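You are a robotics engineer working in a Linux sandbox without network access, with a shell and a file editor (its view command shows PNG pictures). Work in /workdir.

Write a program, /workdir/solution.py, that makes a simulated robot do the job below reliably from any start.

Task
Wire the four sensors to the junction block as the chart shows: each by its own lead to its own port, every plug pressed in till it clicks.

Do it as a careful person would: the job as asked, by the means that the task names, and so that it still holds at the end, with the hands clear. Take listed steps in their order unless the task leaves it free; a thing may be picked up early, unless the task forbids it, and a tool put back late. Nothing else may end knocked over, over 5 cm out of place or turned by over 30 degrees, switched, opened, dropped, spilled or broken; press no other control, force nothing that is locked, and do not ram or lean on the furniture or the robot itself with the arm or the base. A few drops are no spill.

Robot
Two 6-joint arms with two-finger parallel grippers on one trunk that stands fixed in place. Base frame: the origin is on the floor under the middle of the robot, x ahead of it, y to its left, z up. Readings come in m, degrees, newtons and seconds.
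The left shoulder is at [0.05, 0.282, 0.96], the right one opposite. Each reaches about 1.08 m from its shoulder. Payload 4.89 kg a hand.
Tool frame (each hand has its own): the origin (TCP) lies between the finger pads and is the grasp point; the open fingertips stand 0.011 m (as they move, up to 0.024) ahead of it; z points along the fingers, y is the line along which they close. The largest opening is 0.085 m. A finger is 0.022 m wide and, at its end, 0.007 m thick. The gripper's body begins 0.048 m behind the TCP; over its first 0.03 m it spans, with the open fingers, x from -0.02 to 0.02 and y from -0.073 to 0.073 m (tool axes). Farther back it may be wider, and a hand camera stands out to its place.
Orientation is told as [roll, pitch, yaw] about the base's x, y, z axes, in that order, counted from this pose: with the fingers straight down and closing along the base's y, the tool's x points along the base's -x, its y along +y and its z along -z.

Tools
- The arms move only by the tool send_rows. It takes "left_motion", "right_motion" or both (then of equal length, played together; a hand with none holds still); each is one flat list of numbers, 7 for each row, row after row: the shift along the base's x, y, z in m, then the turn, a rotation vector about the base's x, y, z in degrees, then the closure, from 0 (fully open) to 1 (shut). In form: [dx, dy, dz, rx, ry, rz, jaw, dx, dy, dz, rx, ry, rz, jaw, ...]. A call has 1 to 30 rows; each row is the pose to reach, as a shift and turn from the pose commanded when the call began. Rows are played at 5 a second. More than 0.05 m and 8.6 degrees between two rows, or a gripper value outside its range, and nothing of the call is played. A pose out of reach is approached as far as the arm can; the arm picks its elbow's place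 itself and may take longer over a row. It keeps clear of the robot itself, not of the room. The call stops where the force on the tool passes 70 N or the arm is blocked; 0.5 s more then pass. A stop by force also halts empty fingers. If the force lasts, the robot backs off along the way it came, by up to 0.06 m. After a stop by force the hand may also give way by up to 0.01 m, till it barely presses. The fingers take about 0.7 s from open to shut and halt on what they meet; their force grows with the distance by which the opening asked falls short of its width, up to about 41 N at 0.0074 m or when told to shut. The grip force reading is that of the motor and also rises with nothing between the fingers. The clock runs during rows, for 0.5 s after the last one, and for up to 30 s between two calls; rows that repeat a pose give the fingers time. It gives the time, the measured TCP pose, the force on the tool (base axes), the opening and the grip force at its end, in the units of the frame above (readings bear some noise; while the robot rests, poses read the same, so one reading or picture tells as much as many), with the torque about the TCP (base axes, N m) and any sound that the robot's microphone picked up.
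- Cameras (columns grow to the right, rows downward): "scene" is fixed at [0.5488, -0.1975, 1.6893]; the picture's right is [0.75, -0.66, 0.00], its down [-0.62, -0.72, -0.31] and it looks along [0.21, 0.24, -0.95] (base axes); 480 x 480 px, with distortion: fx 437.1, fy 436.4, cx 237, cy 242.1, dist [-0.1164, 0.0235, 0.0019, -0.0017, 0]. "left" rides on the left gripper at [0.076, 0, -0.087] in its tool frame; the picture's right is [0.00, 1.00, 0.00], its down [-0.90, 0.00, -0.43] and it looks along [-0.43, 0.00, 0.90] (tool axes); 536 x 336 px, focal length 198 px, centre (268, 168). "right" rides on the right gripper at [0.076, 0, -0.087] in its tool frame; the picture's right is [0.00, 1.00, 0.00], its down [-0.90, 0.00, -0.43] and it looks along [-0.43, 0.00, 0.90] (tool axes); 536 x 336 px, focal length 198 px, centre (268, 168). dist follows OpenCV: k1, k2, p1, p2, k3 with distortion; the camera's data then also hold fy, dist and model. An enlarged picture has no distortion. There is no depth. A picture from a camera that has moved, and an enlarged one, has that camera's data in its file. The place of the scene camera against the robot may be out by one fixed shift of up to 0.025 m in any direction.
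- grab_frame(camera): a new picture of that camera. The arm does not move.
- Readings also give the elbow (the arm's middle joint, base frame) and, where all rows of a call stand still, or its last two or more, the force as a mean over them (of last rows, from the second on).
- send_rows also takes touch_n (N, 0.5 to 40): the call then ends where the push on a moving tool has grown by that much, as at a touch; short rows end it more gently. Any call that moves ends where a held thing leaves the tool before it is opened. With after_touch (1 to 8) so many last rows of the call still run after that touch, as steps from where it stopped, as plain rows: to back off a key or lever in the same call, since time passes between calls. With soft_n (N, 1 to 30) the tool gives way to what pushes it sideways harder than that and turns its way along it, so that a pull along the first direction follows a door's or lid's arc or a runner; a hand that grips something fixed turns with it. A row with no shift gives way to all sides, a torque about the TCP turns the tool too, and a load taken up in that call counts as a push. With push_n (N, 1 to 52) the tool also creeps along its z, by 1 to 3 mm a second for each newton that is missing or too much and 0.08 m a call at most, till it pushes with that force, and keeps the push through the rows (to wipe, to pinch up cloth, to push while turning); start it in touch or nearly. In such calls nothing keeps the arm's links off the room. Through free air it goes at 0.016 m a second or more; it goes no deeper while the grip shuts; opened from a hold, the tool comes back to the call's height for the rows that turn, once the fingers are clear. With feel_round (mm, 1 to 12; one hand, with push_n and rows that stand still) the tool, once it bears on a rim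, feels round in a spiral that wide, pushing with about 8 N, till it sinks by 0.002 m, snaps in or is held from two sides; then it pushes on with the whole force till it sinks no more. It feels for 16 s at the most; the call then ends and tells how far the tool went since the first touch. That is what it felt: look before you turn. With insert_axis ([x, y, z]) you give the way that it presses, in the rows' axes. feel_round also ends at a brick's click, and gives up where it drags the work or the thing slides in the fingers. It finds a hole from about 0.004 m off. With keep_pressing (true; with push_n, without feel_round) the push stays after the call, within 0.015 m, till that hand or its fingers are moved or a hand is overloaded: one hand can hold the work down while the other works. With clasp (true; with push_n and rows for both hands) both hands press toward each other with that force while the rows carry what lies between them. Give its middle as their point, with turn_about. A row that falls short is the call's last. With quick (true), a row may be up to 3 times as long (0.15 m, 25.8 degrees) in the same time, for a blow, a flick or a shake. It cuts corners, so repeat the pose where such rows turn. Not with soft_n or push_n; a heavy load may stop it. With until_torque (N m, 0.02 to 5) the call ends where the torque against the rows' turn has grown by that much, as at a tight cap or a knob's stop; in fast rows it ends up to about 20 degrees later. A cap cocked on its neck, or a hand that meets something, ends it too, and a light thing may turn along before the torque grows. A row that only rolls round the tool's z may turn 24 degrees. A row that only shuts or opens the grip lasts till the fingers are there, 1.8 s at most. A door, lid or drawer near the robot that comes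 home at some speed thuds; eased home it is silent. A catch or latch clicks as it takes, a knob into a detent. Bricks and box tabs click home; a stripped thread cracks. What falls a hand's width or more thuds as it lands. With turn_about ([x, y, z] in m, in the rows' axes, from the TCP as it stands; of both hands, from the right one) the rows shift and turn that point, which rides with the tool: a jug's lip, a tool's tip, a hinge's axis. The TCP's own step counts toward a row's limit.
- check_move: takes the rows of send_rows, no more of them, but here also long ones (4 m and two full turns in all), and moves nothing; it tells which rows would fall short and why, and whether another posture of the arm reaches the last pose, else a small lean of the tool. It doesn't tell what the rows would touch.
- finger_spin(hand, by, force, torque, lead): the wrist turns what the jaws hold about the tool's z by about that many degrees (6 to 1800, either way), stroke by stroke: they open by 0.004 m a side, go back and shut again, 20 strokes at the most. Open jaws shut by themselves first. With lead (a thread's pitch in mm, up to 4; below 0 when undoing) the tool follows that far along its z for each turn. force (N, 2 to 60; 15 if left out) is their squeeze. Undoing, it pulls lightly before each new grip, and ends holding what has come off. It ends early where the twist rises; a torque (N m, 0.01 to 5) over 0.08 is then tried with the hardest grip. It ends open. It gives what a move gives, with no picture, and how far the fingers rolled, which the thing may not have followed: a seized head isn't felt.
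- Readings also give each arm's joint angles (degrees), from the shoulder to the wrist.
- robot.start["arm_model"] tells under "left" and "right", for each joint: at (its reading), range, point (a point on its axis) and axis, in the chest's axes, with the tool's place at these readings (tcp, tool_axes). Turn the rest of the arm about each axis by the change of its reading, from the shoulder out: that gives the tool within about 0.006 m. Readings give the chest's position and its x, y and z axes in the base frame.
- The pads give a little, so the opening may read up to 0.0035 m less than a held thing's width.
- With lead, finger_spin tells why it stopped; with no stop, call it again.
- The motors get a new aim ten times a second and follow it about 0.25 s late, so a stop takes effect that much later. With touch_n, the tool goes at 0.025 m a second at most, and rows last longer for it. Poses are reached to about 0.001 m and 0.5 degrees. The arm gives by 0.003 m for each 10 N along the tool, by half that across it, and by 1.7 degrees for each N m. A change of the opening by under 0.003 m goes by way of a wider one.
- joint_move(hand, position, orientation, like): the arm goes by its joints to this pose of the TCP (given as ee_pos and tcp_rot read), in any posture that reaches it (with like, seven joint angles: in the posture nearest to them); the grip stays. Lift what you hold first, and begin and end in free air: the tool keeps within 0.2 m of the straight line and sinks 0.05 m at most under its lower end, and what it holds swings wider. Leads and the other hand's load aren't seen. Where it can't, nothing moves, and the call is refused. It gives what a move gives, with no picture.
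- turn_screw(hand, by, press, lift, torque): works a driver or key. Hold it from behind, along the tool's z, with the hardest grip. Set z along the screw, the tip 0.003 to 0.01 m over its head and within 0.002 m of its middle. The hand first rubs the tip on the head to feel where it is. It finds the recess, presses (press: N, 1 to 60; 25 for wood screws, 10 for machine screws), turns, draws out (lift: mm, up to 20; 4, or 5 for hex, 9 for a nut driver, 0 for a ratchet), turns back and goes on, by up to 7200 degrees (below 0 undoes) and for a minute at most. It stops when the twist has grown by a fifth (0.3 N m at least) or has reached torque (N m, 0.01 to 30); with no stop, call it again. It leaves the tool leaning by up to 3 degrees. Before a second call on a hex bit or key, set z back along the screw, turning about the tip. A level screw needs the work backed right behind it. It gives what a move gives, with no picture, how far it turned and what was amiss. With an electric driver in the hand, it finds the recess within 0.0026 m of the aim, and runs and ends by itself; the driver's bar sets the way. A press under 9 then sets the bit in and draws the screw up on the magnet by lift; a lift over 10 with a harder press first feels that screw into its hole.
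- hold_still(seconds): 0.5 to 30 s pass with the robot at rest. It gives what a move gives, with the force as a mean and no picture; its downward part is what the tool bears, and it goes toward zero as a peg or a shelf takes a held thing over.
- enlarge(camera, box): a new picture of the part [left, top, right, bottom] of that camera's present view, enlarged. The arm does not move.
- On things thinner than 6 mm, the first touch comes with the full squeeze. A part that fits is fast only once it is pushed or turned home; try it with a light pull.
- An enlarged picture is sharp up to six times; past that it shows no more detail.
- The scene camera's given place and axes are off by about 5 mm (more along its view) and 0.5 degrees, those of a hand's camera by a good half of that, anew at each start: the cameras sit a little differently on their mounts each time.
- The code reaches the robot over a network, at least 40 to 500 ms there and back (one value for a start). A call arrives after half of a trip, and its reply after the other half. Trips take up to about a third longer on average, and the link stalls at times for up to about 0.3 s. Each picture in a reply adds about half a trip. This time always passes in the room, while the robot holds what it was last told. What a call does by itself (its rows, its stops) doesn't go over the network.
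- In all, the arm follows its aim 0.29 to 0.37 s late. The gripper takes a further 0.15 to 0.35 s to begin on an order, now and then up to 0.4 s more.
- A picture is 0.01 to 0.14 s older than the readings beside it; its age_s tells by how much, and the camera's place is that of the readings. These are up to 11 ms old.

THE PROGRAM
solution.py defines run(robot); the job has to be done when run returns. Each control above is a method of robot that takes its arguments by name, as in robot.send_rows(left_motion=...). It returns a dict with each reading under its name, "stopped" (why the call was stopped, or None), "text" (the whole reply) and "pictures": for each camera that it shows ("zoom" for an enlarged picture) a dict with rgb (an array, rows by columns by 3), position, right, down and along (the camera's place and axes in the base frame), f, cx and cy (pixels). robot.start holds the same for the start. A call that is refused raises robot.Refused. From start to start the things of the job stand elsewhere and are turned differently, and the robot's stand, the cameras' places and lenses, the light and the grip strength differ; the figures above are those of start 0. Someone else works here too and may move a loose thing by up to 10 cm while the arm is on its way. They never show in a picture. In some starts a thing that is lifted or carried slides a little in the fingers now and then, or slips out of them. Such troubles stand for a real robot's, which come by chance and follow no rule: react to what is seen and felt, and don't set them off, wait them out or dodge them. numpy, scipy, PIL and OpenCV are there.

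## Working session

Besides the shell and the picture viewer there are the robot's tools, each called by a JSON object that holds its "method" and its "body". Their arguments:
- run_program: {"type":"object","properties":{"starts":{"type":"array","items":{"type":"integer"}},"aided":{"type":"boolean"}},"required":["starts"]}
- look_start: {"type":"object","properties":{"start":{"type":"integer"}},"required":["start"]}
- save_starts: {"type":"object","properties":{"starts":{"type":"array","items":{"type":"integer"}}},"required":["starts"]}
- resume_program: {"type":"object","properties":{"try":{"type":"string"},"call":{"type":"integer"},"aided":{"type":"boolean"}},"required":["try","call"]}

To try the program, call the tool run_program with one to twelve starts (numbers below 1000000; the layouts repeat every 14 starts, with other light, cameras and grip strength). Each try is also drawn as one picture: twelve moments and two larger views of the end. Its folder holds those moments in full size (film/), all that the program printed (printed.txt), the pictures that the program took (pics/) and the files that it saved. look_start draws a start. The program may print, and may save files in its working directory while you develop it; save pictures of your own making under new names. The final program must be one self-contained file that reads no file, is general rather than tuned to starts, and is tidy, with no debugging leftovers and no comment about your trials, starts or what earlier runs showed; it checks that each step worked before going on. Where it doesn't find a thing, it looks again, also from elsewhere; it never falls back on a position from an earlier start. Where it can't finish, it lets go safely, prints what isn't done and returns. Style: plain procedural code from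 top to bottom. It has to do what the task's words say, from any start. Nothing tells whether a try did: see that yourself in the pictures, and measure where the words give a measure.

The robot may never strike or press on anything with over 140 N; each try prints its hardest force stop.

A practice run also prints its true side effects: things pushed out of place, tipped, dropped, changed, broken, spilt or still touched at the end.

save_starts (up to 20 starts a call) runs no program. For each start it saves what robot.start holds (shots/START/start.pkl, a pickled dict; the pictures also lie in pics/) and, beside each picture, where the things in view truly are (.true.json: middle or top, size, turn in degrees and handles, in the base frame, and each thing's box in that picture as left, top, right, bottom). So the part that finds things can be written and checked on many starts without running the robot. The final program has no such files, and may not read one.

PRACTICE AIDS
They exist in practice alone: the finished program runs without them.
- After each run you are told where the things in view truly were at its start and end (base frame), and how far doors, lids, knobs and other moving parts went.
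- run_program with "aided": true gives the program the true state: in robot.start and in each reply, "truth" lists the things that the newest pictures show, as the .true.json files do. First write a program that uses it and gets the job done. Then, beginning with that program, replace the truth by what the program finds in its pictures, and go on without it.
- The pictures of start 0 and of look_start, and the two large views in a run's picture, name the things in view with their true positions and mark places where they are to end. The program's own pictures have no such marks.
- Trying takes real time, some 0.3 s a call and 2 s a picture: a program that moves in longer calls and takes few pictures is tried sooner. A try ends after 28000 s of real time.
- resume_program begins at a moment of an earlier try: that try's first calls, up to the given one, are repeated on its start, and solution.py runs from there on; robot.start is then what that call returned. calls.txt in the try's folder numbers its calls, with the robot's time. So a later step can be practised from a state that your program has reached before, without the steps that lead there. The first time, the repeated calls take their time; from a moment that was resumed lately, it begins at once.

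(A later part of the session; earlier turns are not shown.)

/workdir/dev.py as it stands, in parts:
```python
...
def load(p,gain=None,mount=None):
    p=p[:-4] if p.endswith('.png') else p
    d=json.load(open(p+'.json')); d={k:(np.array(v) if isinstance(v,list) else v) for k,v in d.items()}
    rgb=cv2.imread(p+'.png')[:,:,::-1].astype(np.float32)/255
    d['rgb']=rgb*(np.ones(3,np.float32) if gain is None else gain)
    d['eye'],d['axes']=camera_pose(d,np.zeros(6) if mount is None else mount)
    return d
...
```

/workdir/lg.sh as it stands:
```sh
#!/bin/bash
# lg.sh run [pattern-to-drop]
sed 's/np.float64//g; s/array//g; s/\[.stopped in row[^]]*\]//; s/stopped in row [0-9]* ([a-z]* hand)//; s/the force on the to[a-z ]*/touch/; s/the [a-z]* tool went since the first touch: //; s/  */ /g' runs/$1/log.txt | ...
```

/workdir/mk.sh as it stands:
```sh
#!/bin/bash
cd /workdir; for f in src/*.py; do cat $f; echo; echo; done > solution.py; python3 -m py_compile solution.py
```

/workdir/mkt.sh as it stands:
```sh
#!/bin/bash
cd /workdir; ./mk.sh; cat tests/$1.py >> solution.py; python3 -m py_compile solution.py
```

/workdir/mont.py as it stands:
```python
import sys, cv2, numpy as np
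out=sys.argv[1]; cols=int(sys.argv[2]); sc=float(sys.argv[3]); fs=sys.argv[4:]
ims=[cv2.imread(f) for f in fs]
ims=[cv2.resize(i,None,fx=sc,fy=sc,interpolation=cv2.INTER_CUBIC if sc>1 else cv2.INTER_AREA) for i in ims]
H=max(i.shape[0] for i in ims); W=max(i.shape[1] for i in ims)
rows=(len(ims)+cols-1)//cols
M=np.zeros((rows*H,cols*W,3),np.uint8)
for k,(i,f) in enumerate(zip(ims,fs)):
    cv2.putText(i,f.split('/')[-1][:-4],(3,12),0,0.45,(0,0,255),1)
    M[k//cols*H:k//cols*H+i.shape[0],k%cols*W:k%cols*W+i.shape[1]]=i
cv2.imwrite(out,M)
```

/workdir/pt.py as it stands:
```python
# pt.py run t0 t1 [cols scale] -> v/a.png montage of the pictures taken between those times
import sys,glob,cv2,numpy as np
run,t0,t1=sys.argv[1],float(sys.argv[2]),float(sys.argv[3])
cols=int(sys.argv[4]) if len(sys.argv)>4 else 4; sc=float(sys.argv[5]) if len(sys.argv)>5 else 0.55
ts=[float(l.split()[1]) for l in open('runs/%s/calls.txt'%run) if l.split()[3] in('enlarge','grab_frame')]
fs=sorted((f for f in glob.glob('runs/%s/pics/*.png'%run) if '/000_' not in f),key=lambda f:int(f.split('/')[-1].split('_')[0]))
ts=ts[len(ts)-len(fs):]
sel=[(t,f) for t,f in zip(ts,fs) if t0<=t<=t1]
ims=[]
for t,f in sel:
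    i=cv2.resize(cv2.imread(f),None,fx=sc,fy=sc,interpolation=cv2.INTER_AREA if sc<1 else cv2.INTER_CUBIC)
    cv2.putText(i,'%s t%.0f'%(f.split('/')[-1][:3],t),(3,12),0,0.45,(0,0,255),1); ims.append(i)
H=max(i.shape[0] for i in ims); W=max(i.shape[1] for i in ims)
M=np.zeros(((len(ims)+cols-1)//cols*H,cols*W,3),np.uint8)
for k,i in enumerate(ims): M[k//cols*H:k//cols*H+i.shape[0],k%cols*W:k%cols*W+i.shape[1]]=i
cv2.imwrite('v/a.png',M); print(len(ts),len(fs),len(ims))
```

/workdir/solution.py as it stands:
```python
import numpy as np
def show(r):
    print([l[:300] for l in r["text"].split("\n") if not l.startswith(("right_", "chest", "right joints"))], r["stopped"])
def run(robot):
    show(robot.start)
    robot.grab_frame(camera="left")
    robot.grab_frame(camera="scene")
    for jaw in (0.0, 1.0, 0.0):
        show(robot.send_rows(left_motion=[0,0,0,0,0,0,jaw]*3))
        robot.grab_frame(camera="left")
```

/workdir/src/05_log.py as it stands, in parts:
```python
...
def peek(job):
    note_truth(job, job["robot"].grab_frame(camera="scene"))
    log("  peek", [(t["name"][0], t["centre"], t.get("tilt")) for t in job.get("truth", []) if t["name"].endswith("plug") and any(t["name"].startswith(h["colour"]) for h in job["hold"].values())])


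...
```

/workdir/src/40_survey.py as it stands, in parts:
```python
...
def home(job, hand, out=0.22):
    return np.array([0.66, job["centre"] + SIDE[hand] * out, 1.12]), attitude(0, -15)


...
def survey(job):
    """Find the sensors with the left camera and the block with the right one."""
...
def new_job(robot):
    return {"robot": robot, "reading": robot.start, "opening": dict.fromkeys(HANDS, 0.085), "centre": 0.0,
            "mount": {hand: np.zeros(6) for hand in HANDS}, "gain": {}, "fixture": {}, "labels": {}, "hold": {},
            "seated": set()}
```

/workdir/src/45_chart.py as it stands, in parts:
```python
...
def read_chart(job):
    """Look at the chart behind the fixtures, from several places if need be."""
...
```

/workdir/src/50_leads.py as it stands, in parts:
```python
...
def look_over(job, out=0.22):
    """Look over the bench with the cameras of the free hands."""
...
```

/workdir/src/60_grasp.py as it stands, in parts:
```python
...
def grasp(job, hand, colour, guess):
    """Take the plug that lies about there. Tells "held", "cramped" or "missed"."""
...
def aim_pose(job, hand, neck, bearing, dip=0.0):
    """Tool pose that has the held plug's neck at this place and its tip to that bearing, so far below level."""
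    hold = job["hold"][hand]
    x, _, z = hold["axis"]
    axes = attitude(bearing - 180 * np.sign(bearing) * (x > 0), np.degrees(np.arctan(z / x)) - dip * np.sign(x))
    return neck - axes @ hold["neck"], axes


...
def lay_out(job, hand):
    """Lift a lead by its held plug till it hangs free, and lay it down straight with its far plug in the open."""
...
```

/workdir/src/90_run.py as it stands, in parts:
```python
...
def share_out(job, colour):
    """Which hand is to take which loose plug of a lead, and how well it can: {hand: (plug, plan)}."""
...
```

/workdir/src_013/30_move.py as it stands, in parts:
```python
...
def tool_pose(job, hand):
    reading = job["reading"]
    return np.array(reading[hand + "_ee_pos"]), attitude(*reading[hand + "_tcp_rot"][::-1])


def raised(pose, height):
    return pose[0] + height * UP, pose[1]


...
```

{"method": "resume_program", "body": {"try": "030_start60", "call": 118}}

```text
start 60: the program ran to its end; ended at 273 s after 8 calls; force stops 0; side effects: sl yellow lead b is still touched; picture: runs/031_start60/film.png
truly, at the start (base frame, m): yellow lead middle [0.729, -0.087, 0.744]; yellow plug middle [0.73, 0.173, 0.747], turned 52.0 degrees; yellow plug middle [0.715, -0.346, 0.747], turned 62.0 degrees; blue lead middle [0.683, 0.071, 0.743]; blue plug middle [0.743, 0.324, 0.747], turned 46.0 degrees; blue plug middle [0.624, -0.182, 0.747], turned 25.0 degrees; orange lead middle [0.762, -0.045, 0.744]; orange plug middle [0.759, 0.214, 0.747], turned 2.0 degrees; orange plug middle [0.741, -0.302, 0.747], turned 167.0 degrees; green lead middle [0.731, -0.149, 0.743]; green plug middle [0.68, 0.1, 0.748], turned -87.0 degrees; green plug middle [0.784, -0.399, 0.747], turned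 95.0 degrees
truly, at the end (base frame, m): yellow lead middle [0.695, -0.213, 0.748]; yellow plug middle [0.701, 0.046, 0.748], turned -20.0 degrees; yellow plug middle [0.718, -0.465, 0.774], turned -84.0 degrees; blue lead middle [0.684, 0.071, 0.743]; blue plug middle [0.624, -0.182, 0.748], turned -4.0 degrees; orange lead middle [0.849, -0.099, 0.913]; orange plug middle [0.835, 0.059, 0.803], turned 18.0 degrees; orange plug middle [0.836, -0.263, 0.803], turned 163.0 degrees; green lead middle [0.729, -0.156, 0.743]; green plug middle [0.67, 0.097, 0.748], turned 3.0 degrees; green plug middle [0.769, -0.412, 0.748], turned -174.0 degrees; wiring chart middle [1.079, -0.02, 0.873], turned -91.0 degrees
['t: 265.0', 'left_ee_pos: [0.698, 0.041, 0.8621]', 'left_tcp_rot: [0.0, -0.3, -95.1]', 'left_wrist_force: [-0.4, -0.4, -0.5]', 'left_ft_torque: [0.02, 0.01, 0.0]', 'left_finger_gap: 0.0298', 'left_gripper_force: 0.1', 'left_joint angles: [20.2, 41.1, 0.0, 75.7, 116.9, 89.7, -74.9]', 'left_elbow: [0.3233, 0.3166, 1.2796]', "left joints allow a turn about the tool's z of: [100.0, -250.0]"] None
['t: 267.9', 'left_ee_pos: [0.698, 0.0409, 0.862]', 'left_tcp_rot: [0.0, -0.3, -95.1]', 'left_wrist_force: [-0.3, 0.0, 0.2]', 'left_mean force: [0.11, -0.06, -0.02]', 'left_ft_torque: [0.03, 0.0, 0.0]', 'left_finger_gap: 0.0852', 'left_gripper_force: 0.2', 'left_joint angles: [20.2, 41.1, 0.0, 75.7, 116.9, 89.7, -74.9]', 'left_elbow: [0.3233, 0.3166, 1.2796]', "left joints allow a turn about the tool's z of: [100.0, -250.0]"] None
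['t: 270.4', 'left_ee_pos: [0.698, 0.0409, 0.862]', 'left_tcp_rot: [0.0, -0.3, -95.1]', 'left_wrist_force: [0.2, 0.9, 0.6]', 'left_mean force: [0.11, -0.1, 0.05]', 'left_ft_torque: [0.0, -0.04, -0.02]', 'left_finger_gap: 0.0', 'left_gripper_force: 20.8', 'left_joint angles: [20.2, 41.1, 0.0, 75.7, 116.9, 89.7, -74.9]', 'left_elbow: [0.3233, 0.3166, 1.2796]', "left joints allow a turn about the tool's z of: [100.0, -250.0]"] None
['t: 273.0', 'left_ee_pos: [0.698, 0.0409, 0.862]', 'left_tcp_rot: [0.0, -0.3, -95.1]', 'left_wrist_force: [-0.4, -0.5, -0.1]', 'left_mean force: [0.1, 0.02, -0.07]', 'left_ft_torque: [0.03, -0.03, -0.02]', 'left_finger_gap: 0.0851', 'left_gripper_force: 0.2', 'left_joint angles: [20.2, 41.1, 0.0, 75.7, 116.9, 89.7, -74.9]', 'left_elbow: [0.3233, 0.3166, 1.2796]', "left joints allow a turn about the tool's z of: [100.0, -250.0]"] None
```

```bash
cd /workdir; python3 mont.py v/a.png 2 0.9 runs/030_start60/film/03_624s.png runs/030_start60/film/04_973s.png runs/030_start60/pics/164_zoom.png runs/030_start60/pics/159_zoom.png 2>&1 | tail -3; ls runs/030_start60/pics | sort -n | sed -n '28,45p'
```

```text
030_zoom.png
033_zoom.json
033_zoom.png
034_zoom.json
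034_zoom.png
037_zoom.json
037_zoom.png
039_zoom.json
039_zoom.png
047_zoom.json
047_zoom.png
050_zoom.json
050_zoom.png
061_zoom.json
061_zoom.png
072_zoom.json
072_zoom.png
084_zoom.json
```

View /workdir/v/a.png

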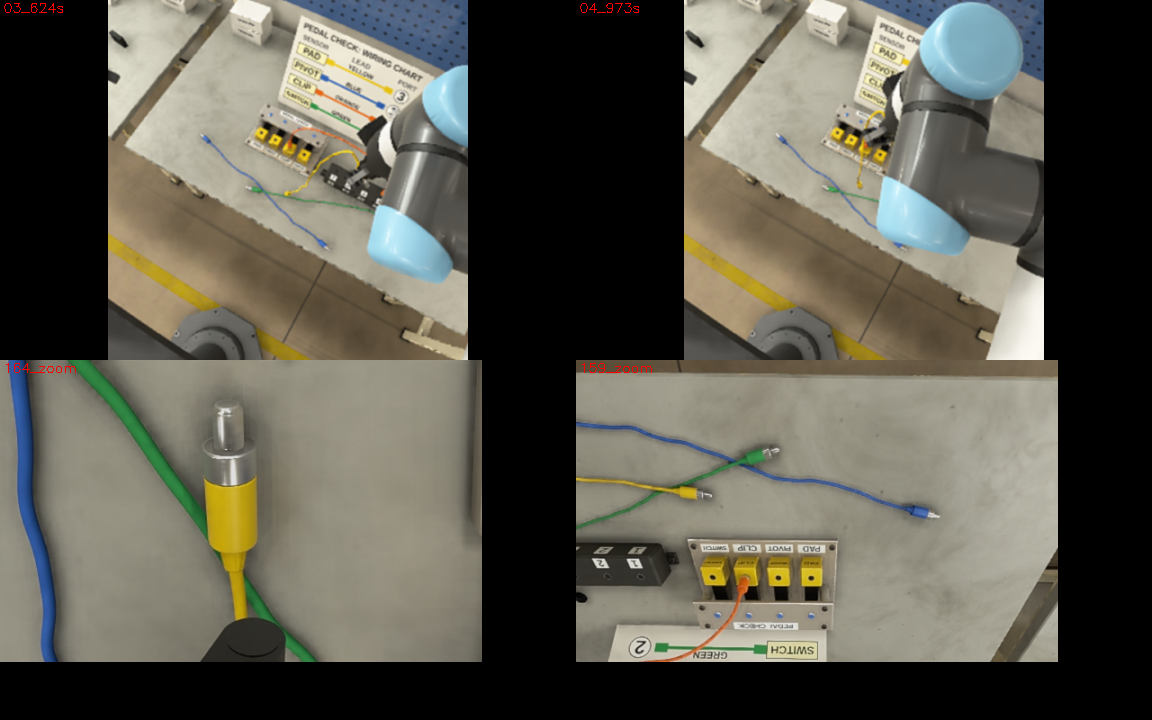

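```bash
cd /workdir; python3 sm.py 030 58 59 | cut -c1-1500;  ./lg.sh 030_start58 "^ (told|both|see|hold|touch|press|down)" | sed -n '8,75p'
```

```text
030_start58:
  yellow: L-held R-held
  DROP left t89 p[0.7763, 0.1778, 0.891] r[0.3, 14.8, -74.8] F[0.1, -0.3, -0.1] gap0.0151: GAP0.0 STOP[ ['right hand out of reach, approached as far as the arm can: row 24 (row 24: join] drawn L-held feel press press
  green: L-held R-held press press
  blue: L-held R-held press SLID[2.2, -0.4, -0.4] t1 press
  orange: L-held drawn R-cramped drawn R-cramped drawn R-cramped drawn R-cramped drawn R-cramped drawn R-cramped drawn R-cramped drawn R-cramped drawn STOP[ ['right hand out of reach, approached as far as the arm can: row 13 (row 13: join] R-missed R-cramped drawn R-cramped drawn setdown
  stand yL 0.2/0.94 gL -0.2/0.97 bL -0.3/0.66 yR -0.3/0.94 gR -0.4/1.00 bR -0.5/1.00
  orange: L-held drawn drawn R-held setdown STOP[ ['right hand out of reach, approached as far as the arm can: row 8 (row 8: joint ] R-cramped drawn STOP[ ['right hand out of reach, approached as far as the arm can: row 10 (row 10: join] R-cramped drawn STOP[ ['right hand out of reach, approached as far as the arm can: row 2 (row 2: joint ] R-held
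  DROP right t1202 p[0.7717, -0.0237, 0.8898] r[-0.3, 14.5, 42.8] F[0.2, -0.2, -0.7] gap0.0147: GAP0.0 drawn drawn drawn drawn setdown
  stand yL 0.0/1.00 gL -0.3/1.00 bL -0.0/0.00 bL -6.9/0.19 GAP0.0 yR -0.7/0.88 gR -0.8/0.97 bR 0.0/0.00 bR -6.5/0.12 GAP0.0
  orange:
  blue:
  stand yL 0.3/1.00 gL -0.2/1.00 yR -0.6/0.91 gR -0.7/0.97
  PRINTED Not done: the orange lead is not plugged into the sensors.
Not done: the orange lead is not plugged into the block.
Not done: the blue lead is not plugged into the sensors.
Not done: the blue lead is not plugged into the block.
030_start59:
  yellow: L-held R-held
  DROP left t104 p[0.7745, 0.213, 0.8854] r[-0.2, -60.3, 0.1] F[0.6, -0.1, 0.5] gap0.015: GAP0.0 drawn (move) L-held setdown (move) L-held press SLID[1.1, -0.3, 1.6] t14 feel setdown R-held press
  orange: L-held R-held press feel press
  green: L-held R-held SLID[1.1, 0.4, 0.2] t5 press centre press? SLID[0.1, -0.4, 0.8] t9 feel press centre press?
  blue: L-held R-held
  DROP right t602 p[0.706, -0.2459, 0.8909] r[0.1, 15.1, 74.3] F[0.2, 0.3, -0.1] gap0.0148: GAP0.0003 drawn drawn drawn drawn drawn STOP[ ['right hand out of reach, approached as far as the arm can: row 11 (row 11: join] (move) STOP[ ['right hand out of reach, approached as far as the arm can: row 1 (row 1: joint ] R-cramped drawn R-held SLID[2.0, 0.2, -1.3] t5 press press
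  stand yL -0.2/0.88 oL 0.3/0.78 gL 0.4/1.00 bL 0.5/0.97 yR -0.5/1.00 oR 0.0/0.91 gR 0.0/1.00 bR -0.4/0.97
orange 0 [(0.95, ([0.8131, 0.3136])), (0.93, ([ 0.8094, -0.2163]))] [(True, 0.0245), (False, (-0.0009))]
green 0 [(0.95, ([0.7415, 0.2827])), (0.94, ([ 0.7437, -0.2473]))] [(True, 0.0245), (True, 0.0075)]
blue 0 [(0.95, ([0.6594, 0.1694])), (0.95, ([ 0.6817, -0.3613]))] [(True, 0.0245), (True, 0.0245)]
===== yellow
 near [0.7751 0.2216 0.7481] [-0.0006 0.9998 -0.0208] 1.0 miss[0.1 0.6 1.2]
 plan True 0.03 0.01 [-89.9633 28.8083 0. ]
 travel: : touch; the 
 left held
 near [ 0.7777 -0.3095 0.7483] [ 0.0201 -0.9998 -0.0066] 1.0 miss[-1.4 1.5 0.3]
 plan True 0.03 0.016 [91.1539 29.6232 -0. ]
 travel: : touch; the 
 right held
event (0, 'carry', None, 1, 'left')
===== DROP left t89 p[0.7763, 0.1778, 0.891] r[0.3, 14.8, -74.8] F[0.1, -0.3, -0.1] gap0.0151 
 gap left 0.0
 lay [0.7698 0.1055 0.7456]
 travel: ['right hand out of reach, approached as far as the arm can: row 24 (row 24: joint']
 drawn t136 p[0.7693, -0.3964, 0.7947] r[-0.1, 29.7, 90.0] F[0.7, 0.7, -0.6] gap0.0149 
 near [0.7996 0.108 0.7479] [-0.0536 0.998 -0.0323] 1.0 miss[-0.1 1. 0.1]
 plan True 0.03 0.0123 [-86.9239 28.1471 0. ]
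 left held
 feel [ 0.0007 -0.0005 0.0128] t177 p[0.8657, 0.1627, 0.8198] r[-0.4, -62.0, 0.0] F[0.03, 0.07, 5.96] gap0.0146 : it sank and bears ag ['[0.0001, -0.0003, -0.0079]', 'stopped in row 4 (left hand): it 
edge -0.256
orange 0 [(0.96, ([ 0.8243, -0.0944])), (0.94, ([0.8051, 0.3661]))] [(True, 0.0245), (False, (-0.0057))]
green 0 [(0.94, ([0.7418, 0.2825])), (0.93, ([ 0.7416, -0.2479]))] [(True, 0.0245), (True, 0.0245)]
blue 0 [(0.96, ([0.6595, 0.1692])), (0.96, ([ 0.6795, -0.3613]))] [(True, 0.0245), (True, 0.0245)]
===== green
 near [0.741 0.2815 0.7466] [ 0.0258 0.9985 -0.0477] 1.0 miss[ 0.9 0.5 -0.2]
 plan True 0.03 0.0245 [-91.4808 27.267 0. ]
 travel: : touch; the 
 left held
 near [ 0.744 -0.2494 0.7475] [ 0.0114 -0.9999 0.0101] 1.0 miss[-0.1 1.6 -0.5]
 plan True 0.03 0.0245 [90.6557 30.5788 -0. ]
 travel: : touch; the 
 right held
edge -0.255
orange 0 [(0.95, ([ 0.8247, -0.0948])), (0.93, ([0.8053, 0.3662]))] [(True, 0.0245), (False, (-0.006))]
blue 0 [(0.96, ([ 0.6818, -0.3614])), (0.96, ([0.6596, 0.1692]))] [(True, 0.0245), (True, 0.0245)]
===== blue
 near [0.6607 0.1699 0.7462] [-0.0131 0.9991 -0.0399] 1.0 miss[ 0.8 0.9 -0.6]
 plan True 0.03 0.0245 [-89.2488 27.7151 -0. ]
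 travel: : touch; the 
 left held
 near [ 0.6798 -0.3606 0.7493] [ 0.0389 -0.9992 -0.0128] 1.0 miss[-1.5 1.4 2.4]
 plan True 0.03 0.0245 [92.2317 29.2685 0. ]
 travel: : touch; the 
 right held
edge -0.255
orange 0 [(0.95, ([ 0.8244, -0.0947])), (0.94, ([0.8038, 0.3639]))] [(True, 0.0245), (False, (-0.006))]
===== orange
 near [0.8042 0.365 0.7447] [-0.5399 0.8407 -0.041 ] 1.0 miss[ 1.4 -0.1 -3.1]
 plan True 0.03 0.0245 [-57.2893 27.6494 0. ]
 travel: : touch; the 
 left held
 lay [ 0.7498 -0.0795 0.7456]
 drawn t434 p[0.7494, 0.4222, 0.795] r[0.1, 30.0, -89.5] F[0.3, 0.8, -0.1] gap0.0146 
 right cramped
 lay [0.7698 0.0005 0.7456]
 drawn t477 p[0.7698, 0.5012, 0.795] r[-0.2, 29.9, -89.7] F[0.9, -0.1, -0.3] gap0.0146 
 right cramped
 lay [ 0.7348 -0.0295 0.7456]
 drawn t520 p[0.7351, 0.4727, 0.796] r[0.3, 29.7, -89.8] F[0.3, 0.6, -0.4] gap0.0146 
 right cramped
 lay [ 0.7498 -0.0795 0.7456]
 drawn t568 p[0.7497, 0.4223, 0.7957] r[0.0, 29.8, -90.1] F[-0.4, -0.4, 1.3] gap0.0146 
 right cramped
 lay [0.7698 0.0005 0.7456]
 drawn t610 p[0.7697, 0.5026, 0.7949] r[0.1, 29.9, -89.9] F[-0.2, 0.6, -0.7] gap0.0146 
```

```bash
cd /workdir; python3 pt.py 030_start58 330 720 4 0.55; awk '$2=="o"' runs/030_start58/truth.txt | awk '$1>330 && $1<720' | head -40
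```

```text
105 105 15
340.0 o 0.806 0.36 0.748 90
340.0 o 0.824 -0.096 0.749 83
358.4 o 0.806 0.36 0.748 90
358.4 o 0.824 -0.096 0.749 83
376.6 o 0.806 0.36 0.748 90
376.6 o 0.824 -0.096 0.749 83
376.6 o 0.806 0.36 0.748 90
376.6 o 0.824 -0.096 0.749 83
381.9 o 0.806 0.36 0.748 90
381.9 o 0.824 -0.096 0.749 83
386.1 o 0.806 0.36 0.748 90
386.1 o 0.824 -0.096 0.749 83
437.0 o 0.749 0.434 0.775 90
437.0 o 0.91 0.041 0.781 51
479.7 o 0.769 0.513 0.775 90
479.7 o 0.915 0.088 0.774 34
523.2 o 0.735 0.484 0.776 90
523.2 o 0.95 0.063 0.82 73
526.3 o 0.735 0.484 0.776 90
526.3 o 0.95 0.063 0.82 73
570.3 o 0.75 0.435 0.776 90
570.3 o 0.916 0.036 0.774 34
612.9 o 0.77 0.515 0.776 90
612.9 o 0.916 0.088 0.774 36
656.2 o 0.735 0.485 0.776 91
656.2 o 0.961 0.074 0.819 75
659.6 o 0.735 0.485 0.776 91
659.6 o 0.961 0.074 0.819 75
703.7 o 0.75 0.434 0.775 91
703.7 o 0.919 0.05 0.787 74
```

View /workdir/v/a.png

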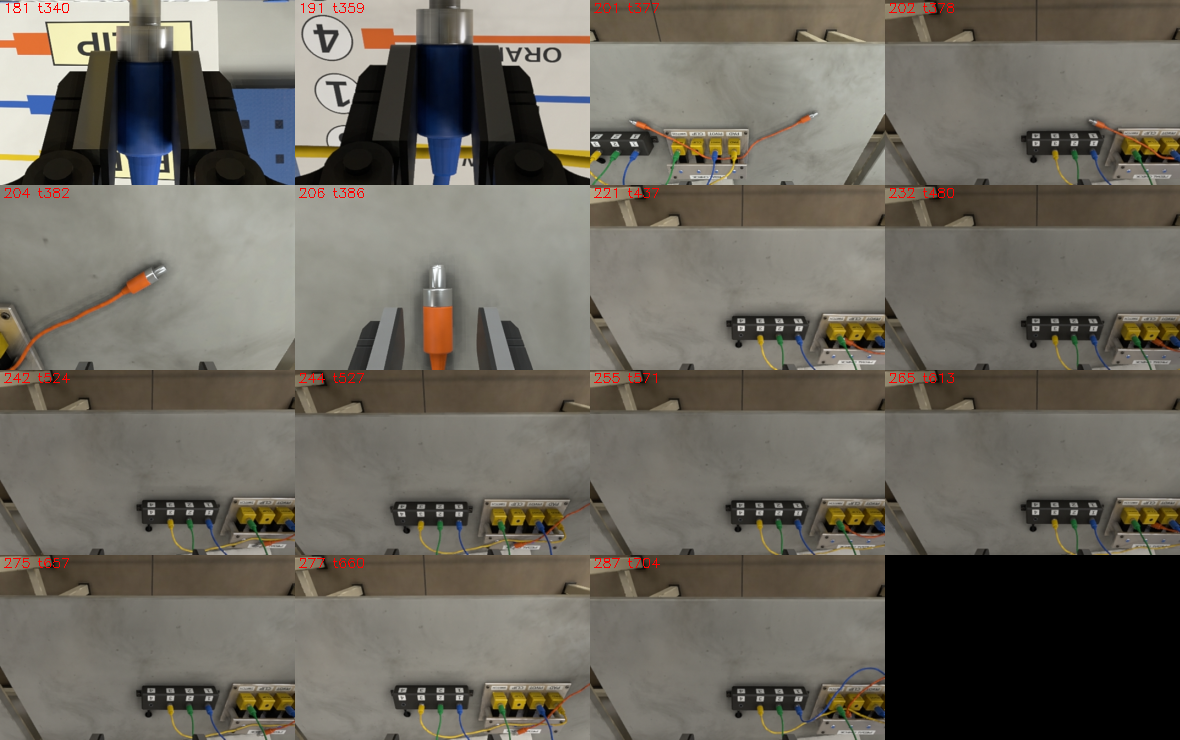

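```bash
cd /workdir; for r in runs/02[1-9]_* runs/030_start{35,43,56,58,59}; do grep -B3 "out of reach" $r/log.txt 2>/dev/null | grep -E "plan|out of reach|lay|near|spot" | sed "s|^|$(basename $r) |" | cut -c1-170; done | head -70
```

```text
022_start64   lay [0.7705 0.1493 0.7456]
022_start64   travel:  ['right hand out of reach, approached as far as the arm can: row 6 (row 6: joint 3']
022_start78   lay [0.7704 0.1546 0.7455]
022_start78   travel:  ['right hand out of reach, approached as far as the arm can: row 5 (row 5: joint 3']
023_start35   near [0.7889 0.009  0.7495] [-0.9217 -0.3003 -0.2454] 0.75 miss[  5.4  -1.2 -16. ]
023_start35   plan True 0.03 0.0103 [18.047  15.7929 -0.    ]
023_start35   travel:  ['right hand out of reach, approached as far as the arm can: row 5 (row 5: joint 3']
023_start35   plan True 0.03 0.0245 [ 14.71   -37.2794   0.    ]
023_start35   travel:  ['left hand out of reach, approached as far as the arm can: row 6 (row 6: the arm ', 'stops so far: 1, the hardest at 71 N']
023_start35   near [ 0.7728 -0.1481  0.7494] [-0.9746 -0.1084 -0.1958] 0.75 miss[-0.3  0.6 -1.4]
023_start35   plan True 0.03 0.0082 [ 6.3469 18.706   0.    ]
023_start35   travel:  ['left hand out of reach, approached as far as the arm can: row 3 (row 3: joint 3 ', 'stops so far: 1, the hardest at 71 N']
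023_start35   lay [0.7455 0.1052 0.7458]
023_start35   travel:  ['left hand out of reach, approached as far as the arm can: row 11 (row 11: the ar', 'stops so far: 1, the hardest at 71 N']
023_start35   near [ 0.8329 -0.2054  0.7478] [-0.3528 -0.8872 -0.2972] 1.0 miss[ 1.  -1.  -2.4]
023_start35   plan True 0.026 0.0001 [68.315  12.7114 -0.    ]
023_start35   travel:  ['left hand out of reach, approached as far as the arm can: row 2 (row 2: joint 3 ', 'stops so far: 1, the hardest at 71 N']
025_start14   travel:  ['right hand out of reach, approached as far as the arm can: row 2 (row 2: joint 3']
027_start27   lay [0.7502 0.079  0.7454]
027_start27   travel:  ['right hand out of reach, approached as far as the arm can: row 3 (row 3: joint 3']
027_start35   near [0.7758 0.0139 0.7482] [-0.0262 -0.9996 -0.0079] 1.0 miss[-0.   1.9  0.2]
027_start35   plan True 0.03 0.01 [88.4988 29.5502  0.    ]
027_start35   travel:  ['right hand out of reach, approached as far as the arm can: row 12 (row 12: joint']
030_start58   lay [0.7698 0.1055 0.7456]
030_start58   travel:  ['right hand out of reach, approached as far as the arm can: row 24 (row 24: joint']
030_start58   lay [ 0.7348 -0.0295  0.7456]
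030_start58   travel:  ['right hand out of reach, approached as far as the arm can: row 13 (row 13: joint']
030_start58   near [0.7731 0.0107 0.7452] [-0.5194 -0.8533 -0.047 ] 1.0 miss[ 1.2  1.8 -2.5]
030_start58   plan True 0.03 0.0175 [58.6726 27.3042  0.    ]
030_start58   travel:  ['right hand out of reach, approached as far as the arm can: row 8 (row 8: joint 3']
030_start58   near [ 0.7513 -0.013   0.7439] [-0.6119 -0.7894 -0.0498] 1.0 miss[ 2.   1.8 -3.8]
030_start58   plan True 0.03 0.0245 [52.2202 27.1455  0.    ]
030_start58   travel:  ['right hand out of reach, approached as far as the arm can: row 10 (row 10: joint']
030_start58   near [ 0.7644 -0.0617  0.7434] [-0.6083 -0.792  -0.0519] 1.0 miss[ 2.   2.  -4.3]
030_start58   plan True 0.03 0.0245 [52.4714 27.024   0.    ]
030_start58   travel:  ['right hand out of reach, approached as far as the arm can: row 2 (row 2: joint 3']
030_start59   lay [ 0.775  -0.0159  0.7453]
030_start59   travel:  ['right hand out of reach, approached as far as the arm can: row 11 (row 11: joint']
030_start59   near [0.8238 0.2272 0.7432] [0.7706 0.6371 0.016 ] 1.0 miss[ 2.1 -0.6 -3.9]
030_start59   plan False 0.02 0.0012 [39.5813 -0.9163  0.    ]
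030_start59   travel:  ['right hand out of reach, approached as far as the arm can: row 1 (row 1: joint 3']
```

```bash
cd /workdir; cat mkr.py ed.py; python3 - <<'EOF'
import pickle
s=pickle.load(open('runs/030_start58/snaps.pkl','rb'))
print([(round(t,1),c) for t,(c,j) in s.items()][:30])
import numpy as np
for run in ('030_start58','022_start42','022_start61','022_start64','022_start69','021_start13'):
    try: s=pickle.load(open('runs/%s/snaps.pkl'%run,'rb'))
    except Exception as e: print(run,e); continue
    print(run, list(list(s.values())[0][1].keys()))
EOF
ls runs | grep -E "^02[12]"
```

```text
# mkr.py run t "python body" : solution.py that resumes from the snapshot nearest to time t; prints the call number
import sys,pickle,subprocess,numpy as np
run,t,body=sys.argv[1],float(sys.argv[2]),sys.argv[3]
sn=pickle.load(open('/workdir/runs/%s/snaps.pkl'%run,'rb'))
k=min(sn,key=lambda k:abs(k-t)); colour,job=sn[k]; job.pop("labels",None)
calls=[l.split() for l in open('/workdir/runs/%s/calls.txt'%run)]
n=min((c for c in calls if c[3]=='send_rows'),key=lambda c:abs(float(c[1])-k))
subprocess.run('/workdir/mk.sh')
np.set_printoptions(precision=8)
open('/workdir/solution.py','a').write('''
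def run(robot):
    from numpy import array, float32
    job = new_job(robot)
    job.update(%r)
    colour = %r
%s
''' % (job,colour,'\n'.join('    '+l for l in body.split('\n'))))
print('snapshot',k,colour,list(job['hold']),job['seated'],'call',n[0],n[1])
def sub(f,a,b):
    f='/workdir/src/'+f; s=open(f).read(); assert s.count(a)==1,(f,a,s.count(a)); open(f,'w').write(s.replace(a,b))
def cut(f,a,b,new=''):
    f='/workdir/src/'+f; s=open(f).read(); i=s.index(a); j=s.index(b,i) if b else len(s); open(f,'w').write(s[:i]+new+s[j:])
[(47.7, 'yellow'), (67.2, 'yellow'), (83.8, 'yellow'), (98.7, 'yellow'), (136.2, 'yellow'), (155.7, 'yellow'), (207.0, 'green'), (227.0, 'green'), (243.3, 'green'), (293.2, 'blue'), (311.5, 'blue'), (327.5, 'blue'), (376.6, 'orange'), (394.7, 'orange'), (434.1, 'orange'), (437.0, 'orange'), (477.1, 'orange'), (479.7, 'orange'), (520.5, 'orange'), (523.2, 'orange'), (526.3, 'orange'), (567.5, 'orange'), (570.3, 'orange'), (610.2, 'orange'), (612.9, 'orange'), (653.7, 'orange'), (656.2, 'orange'), (659.6, 'orange'), (701.2, 'orange'), (703.7, 'orange')]
030_start58 ['opening', 'centre', 'mount', 'gain', 'fixture', 'hold', 'seated', 'back', 'bench', 'chart', 'layings']
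022_start42 ['opening', 'centre', 'mount', 'gain', 'fixture', 'labels', 'hold', 'seated', 'layings', 'back', 'bench', 'chart']
022_start61 ['opening', 'centre', 'mount', 'gain', 'fixture', 'labels', 'hold', 'seated', 'layings', 'back', 'bench', 'chart']
022_start64 ['opening', 'centre', 'mount', 'gain', 'fixture', 'labels', 'hold', 'seated', 'layings', 'back', 'bench', 'chart']
022_start69 ['opening', 'centre', 'mount', 'gain', 'fixture', 'labels', 'hold', 'seated', 'layings', 'back', 'bench', 'chart']
021_start13 [Errno 2] No such file or directory: 'runs/021_start13/snaps.pkl'
021_start15
021_start24
021_start25
021_start27
021_start31
021_start35
021_start37
021_start40
022_start42
022_start44
022_start46
022_start47
022_start48
022_start50
022_start61
022_start64
022_start69
022_start75
022_start78
022_start83
```

View /workdir/runs/030_start58/film.png

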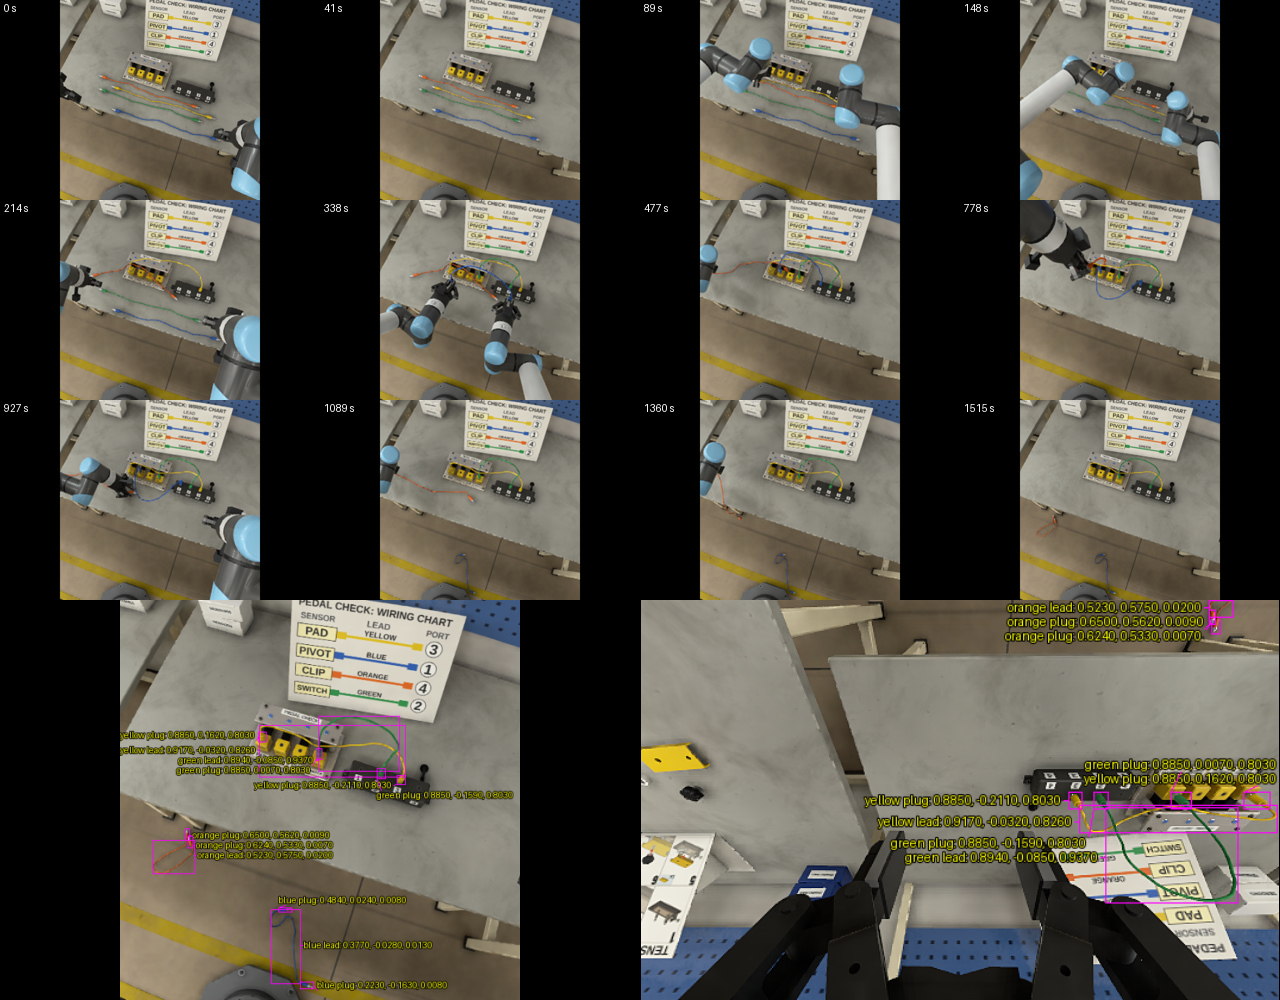

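```bash
cd /workdir; awk '$2=="o"' runs/030_start58/truth.txt | awk '$1>1150' | uniq | head -30; grep -E "lay |drawn|DROP" runs/030_start58/log.txt | tail -11 | cut -c1-110; echo; awk '$2=="b"' runs/030_start59/truth.txt | awk '$1>590' | uniq | head -40; grep -E "lay |drawn|DROP" runs/030_start59/log.txt | tail -13 | cut -c1-110;  python3 pt.py 030_start59 600 900 4 0.55
```

```text
1180.1 o 0.766 -0.059 0.748 90
1180.1 o 0.75 0.434 0.775 90
1184.0 o 0.766 -0.059 0.748 90
1184.0 o 0.75 0.435 0.775 90
1188.2 o 0.766 -0.059 0.748 90
1188.2 o 0.75 0.435 0.775 90
1254.3 o 0.611 0.35 0.463 25
1254.3 o 0.769 0.515 0.776 90
1257.6 o 0.611 0.35 0.463 25
1257.6 o 0.769 0.515 0.776 90
1302.0 o 0.614 0.329 0.428 25
1302.0 o 0.735 0.485 0.776 90
1304.7 o 0.613 0.329 0.428 25
1304.7 o 0.735 0.485 0.776 90
1349.6 o 0.615 0.282 0.437 25
1349.6 o 0.749 0.436 0.777 90
1352.5 o 0.613 0.282 0.437 25
1352.5 o 0.749 0.436 0.777 90
1395.4 o 0.611 0.358 0.458 25
1395.4 o 0.77 0.515 0.776 91
1398.4 o 0.611 0.358 0.458 25
1398.4 o 0.77 0.515 0.776 91
1416.7 o 0.65 0.562 0.009 96
1416.7 o 0.624 0.533 0.007 90
1420.5 o 0.65 0.562 0.009 96
1420.5 o 0.624 0.533 0.007 90
1443.6 o 0.65 0.562 0.009 96
1443.6 o 0.624 0.533 0.007 90
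1447.3 o 0.65 0.562 0.009 96
1447.3 o 0.624 0.533 0.007 90
  lay [ 0.7498 -0.0795  0.7456]
  drawn t1178 p[0.7497, 0.4212, 0.7948] r[-0.1, 29.9, -90.4] F[0.6, 0.7, 0.0] gap0.015  
===== DROP right t1202 p[0.7717, -0.0237, 0.8898] r[-0.3, 14.5, 42.8] F[0.2, -0.2, -0.7] gap0.0147  
  lay [0.7698 0.0005 0.7456]
  drawn t1252 p[0.7693, 0.5019, 0.7954] r[0.3, 30.0, -89.4] F[0.0, -1.1, 0.0] gap0.015  
  lay [ 0.7348 -0.0295  0.7456]
  drawn t1299 p[0.7352, 0.4717, 0.7959] r[-0.2, 30.0, -90.2] F[-0.4, -0.5, 0.6] gap0.015  
  lay [ 0.7498 -0.0795  0.7456]
  drawn t1347 p[0.7491, 0.4227, 0.7965] r[-0.4, 30.0, -90.0] F[-0.3, 0.4, 0.0] gap0.015  
  lay [0.7698 0.0005 0.7456]
  drawn t1393 p[0.7706, 0.5019, 0.7952] r[0.0, 30.1, -89.9] F[0.1, -0.7, -0.3] gap0.015  

656.0 b 0.748 0.431 0.774 89
656.0 b 0.603 0.277 0.425 3
659.4 b 0.748 0.431 0.774 89
659.4 b 0.604 0.278 0.424 3
704.5 b 0.774 0.499 0.776 93
704.5 b 0.602 0.322 0.461 3
708.0 b 0.774 0.499 0.776 93
708.0 b 0.602 0.322 0.461 3
753.2 b 0.734 0.483 0.773 93
753.2 b 0.766 0.574 0.748 89
756.8 b 0.734 0.483 0.773 93
756.8 b 0.766 0.574 0.748 89
802.1 b 0.749 0.434 0.774 94
802.1 b 0.609 0.285 0.422 4
805.7 b 0.749 0.434 0.774 94
805.7 b 0.609 0.285 0.422 4
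851.0 b 0.775 0.499 0.775 95
851.0 b 0.817 0.224 0.747 90
854.2 b 0.775 0.499 0.775 95
854.2 b 0.817 0.224 0.747 90
858.8 b 0.775 0.499 0.775 95
858.8 b 0.817 0.224 0.747 90
907.6 b 0.734 0.484 0.774 94
907.6 b 0.694 -0.026 0.748 90
912.0 b 0.734 0.484 0.774 94
912.0 b 0.694 -0.026 0.748 90
917.0 b 0.734 0.484 0.774 94
917.0 b 0.694 -0.026 0.748 90
939.3 b 0.885 0.16 0.83 5
939.3 b 0.796 -0.119 0.876 1
959.7 b 0.886 0.161 0.803 2
959.7 b 0.885 -0.058 0.834 1
982.5 b 0.886 0.161 0.803 2
982.5 b 0.885 -0.058 0.803 1
991.1 b 0.886 0.161 0.803 2
991.1 b 0.885 -0.058 0.803 1
===== DROP right t602 p[0.706, -0.2459, 0.8909] r[0.1, 15.1, 74.3] F[0.2, 0.3, -0.1] gap0.0148  
  lay [ 0.75   -0.0809  0.7453]
  drawn t653 p[0.748, 0.4175, 0.7938] r[-0.2, 30.4, -89.8] F[-0.1, -0.9, 0.2] gap0.015  
  lay [ 0.775  -0.0159  0.7453]
  drawn t702 p[0.7741, 0.4853, 0.7954] r[-0.3, 30.1, -89.7] F[0.4, -0.8, 0.7] gap0.015  
  lay [ 0.735  -0.0309  0.7453]
  drawn t750 p[0.734, 0.4691, 0.793] r[0.3, 30.2, -90.0] F[0.7, -0.3, 0.8] gap0.015  
  lay [ 0.75   -0.0809  0.7453]
  drawn t800 p[0.7491, 0.4201, 0.7931] r[-0.2, 30.2, -89.7] F[0.4, -0.6, 0.1] gap0.015  
  lay [ 0.775  -0.0159  0.7453]
  drawn t848 p[0.7747, 0.4845, 0.795] r[0.0, 30.1, -89.8] F[0.1, 0.2, -0.2] gap0.015  
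  lay [ 0.735  -0.0309  0.7453]
  drawn t905 p[0.7341, 0.469, 0.7947] r[0.1, 30.2, -90.1] F[0.5, -0.8, 0.7] gap0.015  
70 70 11
```

View /workdir/v/a.png

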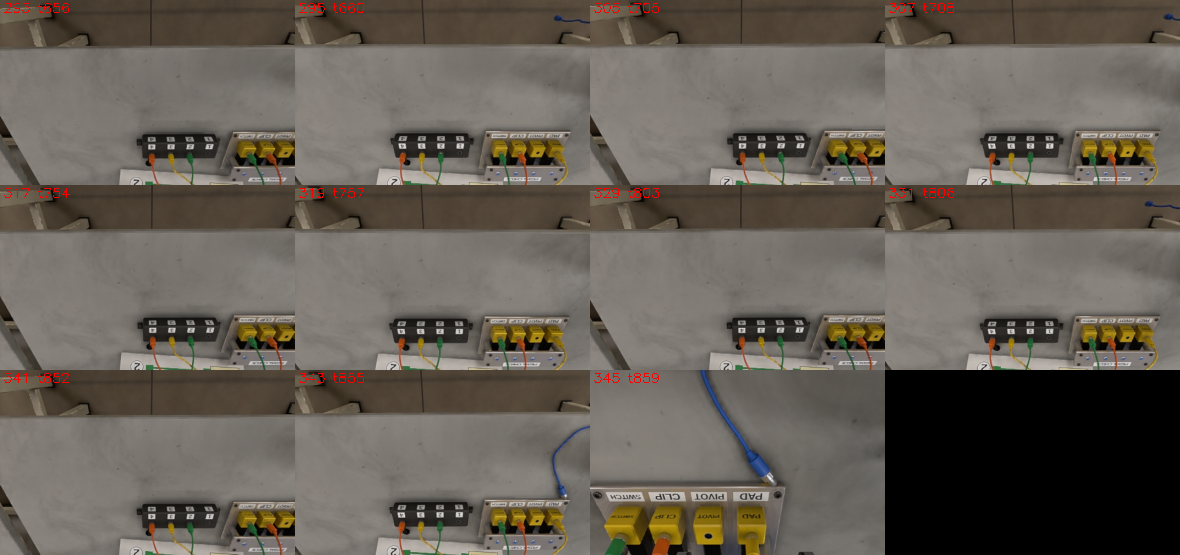

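```bash
cd /workdir; cat > tests/hang.py <<'EOF'
import sys as _sys
_travel = travel


def travel(job, *stages, **options):
    if _sys._getframe(1).f_code.co_name == "lay_out" and job["hold"] and list(stages[0])[0] in job["hold"]:
        peek(job)
        for stage in stages:
            _travel(job, stage, **options)
            peek(job)
        return True
    return _travel(job, *stages, **options)


def run(robot):
    job = new_job(robot)
    survey(job)
    read_chart(job)
    job["layings"] = 0
    look_over(job)
    colour = min(HUES, key=lambda c: np.mean([p["neck"][0] for p in job["view"]["plugs"][c]]))
    hand = "left" if int(robot.start["pictures"]["scene"]["rgb"].sum()) % 2 else "right"
    log("=====", colour, hand, job["view"]["edge"], job["back"])
    if grasp(job, hand, colour, share_out(job, colour)[hand][0]) != "held":
        return
    e = job["view"]["edge"]
    _travel(job, {OTHER[hand]: home(job, OTHER[hand], 0.5)})
    _travel(job, {hand: raised(tool_pose(job, hand), 0.08)}, pace=0.3)
    _travel(job, {hand: aim_pose(job, hand, [e - 0.05, SIDE[hand] * 0.4, job["bench"] + 0.4], SIDE[hand] * 90, 20)},
            {hand: aim_pose(job, hand, [e - 0.07, SIDE[hand] * 0.42, job["bench"] + 0.5], SIDE[hand] * 90, 20)},
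            {hand: aim_pose(job, hand, [e - 0.07, SIDE[hand] * 0.42, job["bench"] + 0.1], SIDE[hand] * 90, 0)},
            {hand: aim_pose(job, hand, [e + 0.12, SIDE[hand] * 0.42, job["bench"] + 0.04], SIDE[hand] * 90, 0)}, pace=0.5)
    for _ in range(2):
        lay_out(job, hand)
EOF
./mkt.sh hang
```

```text
(no output)
```

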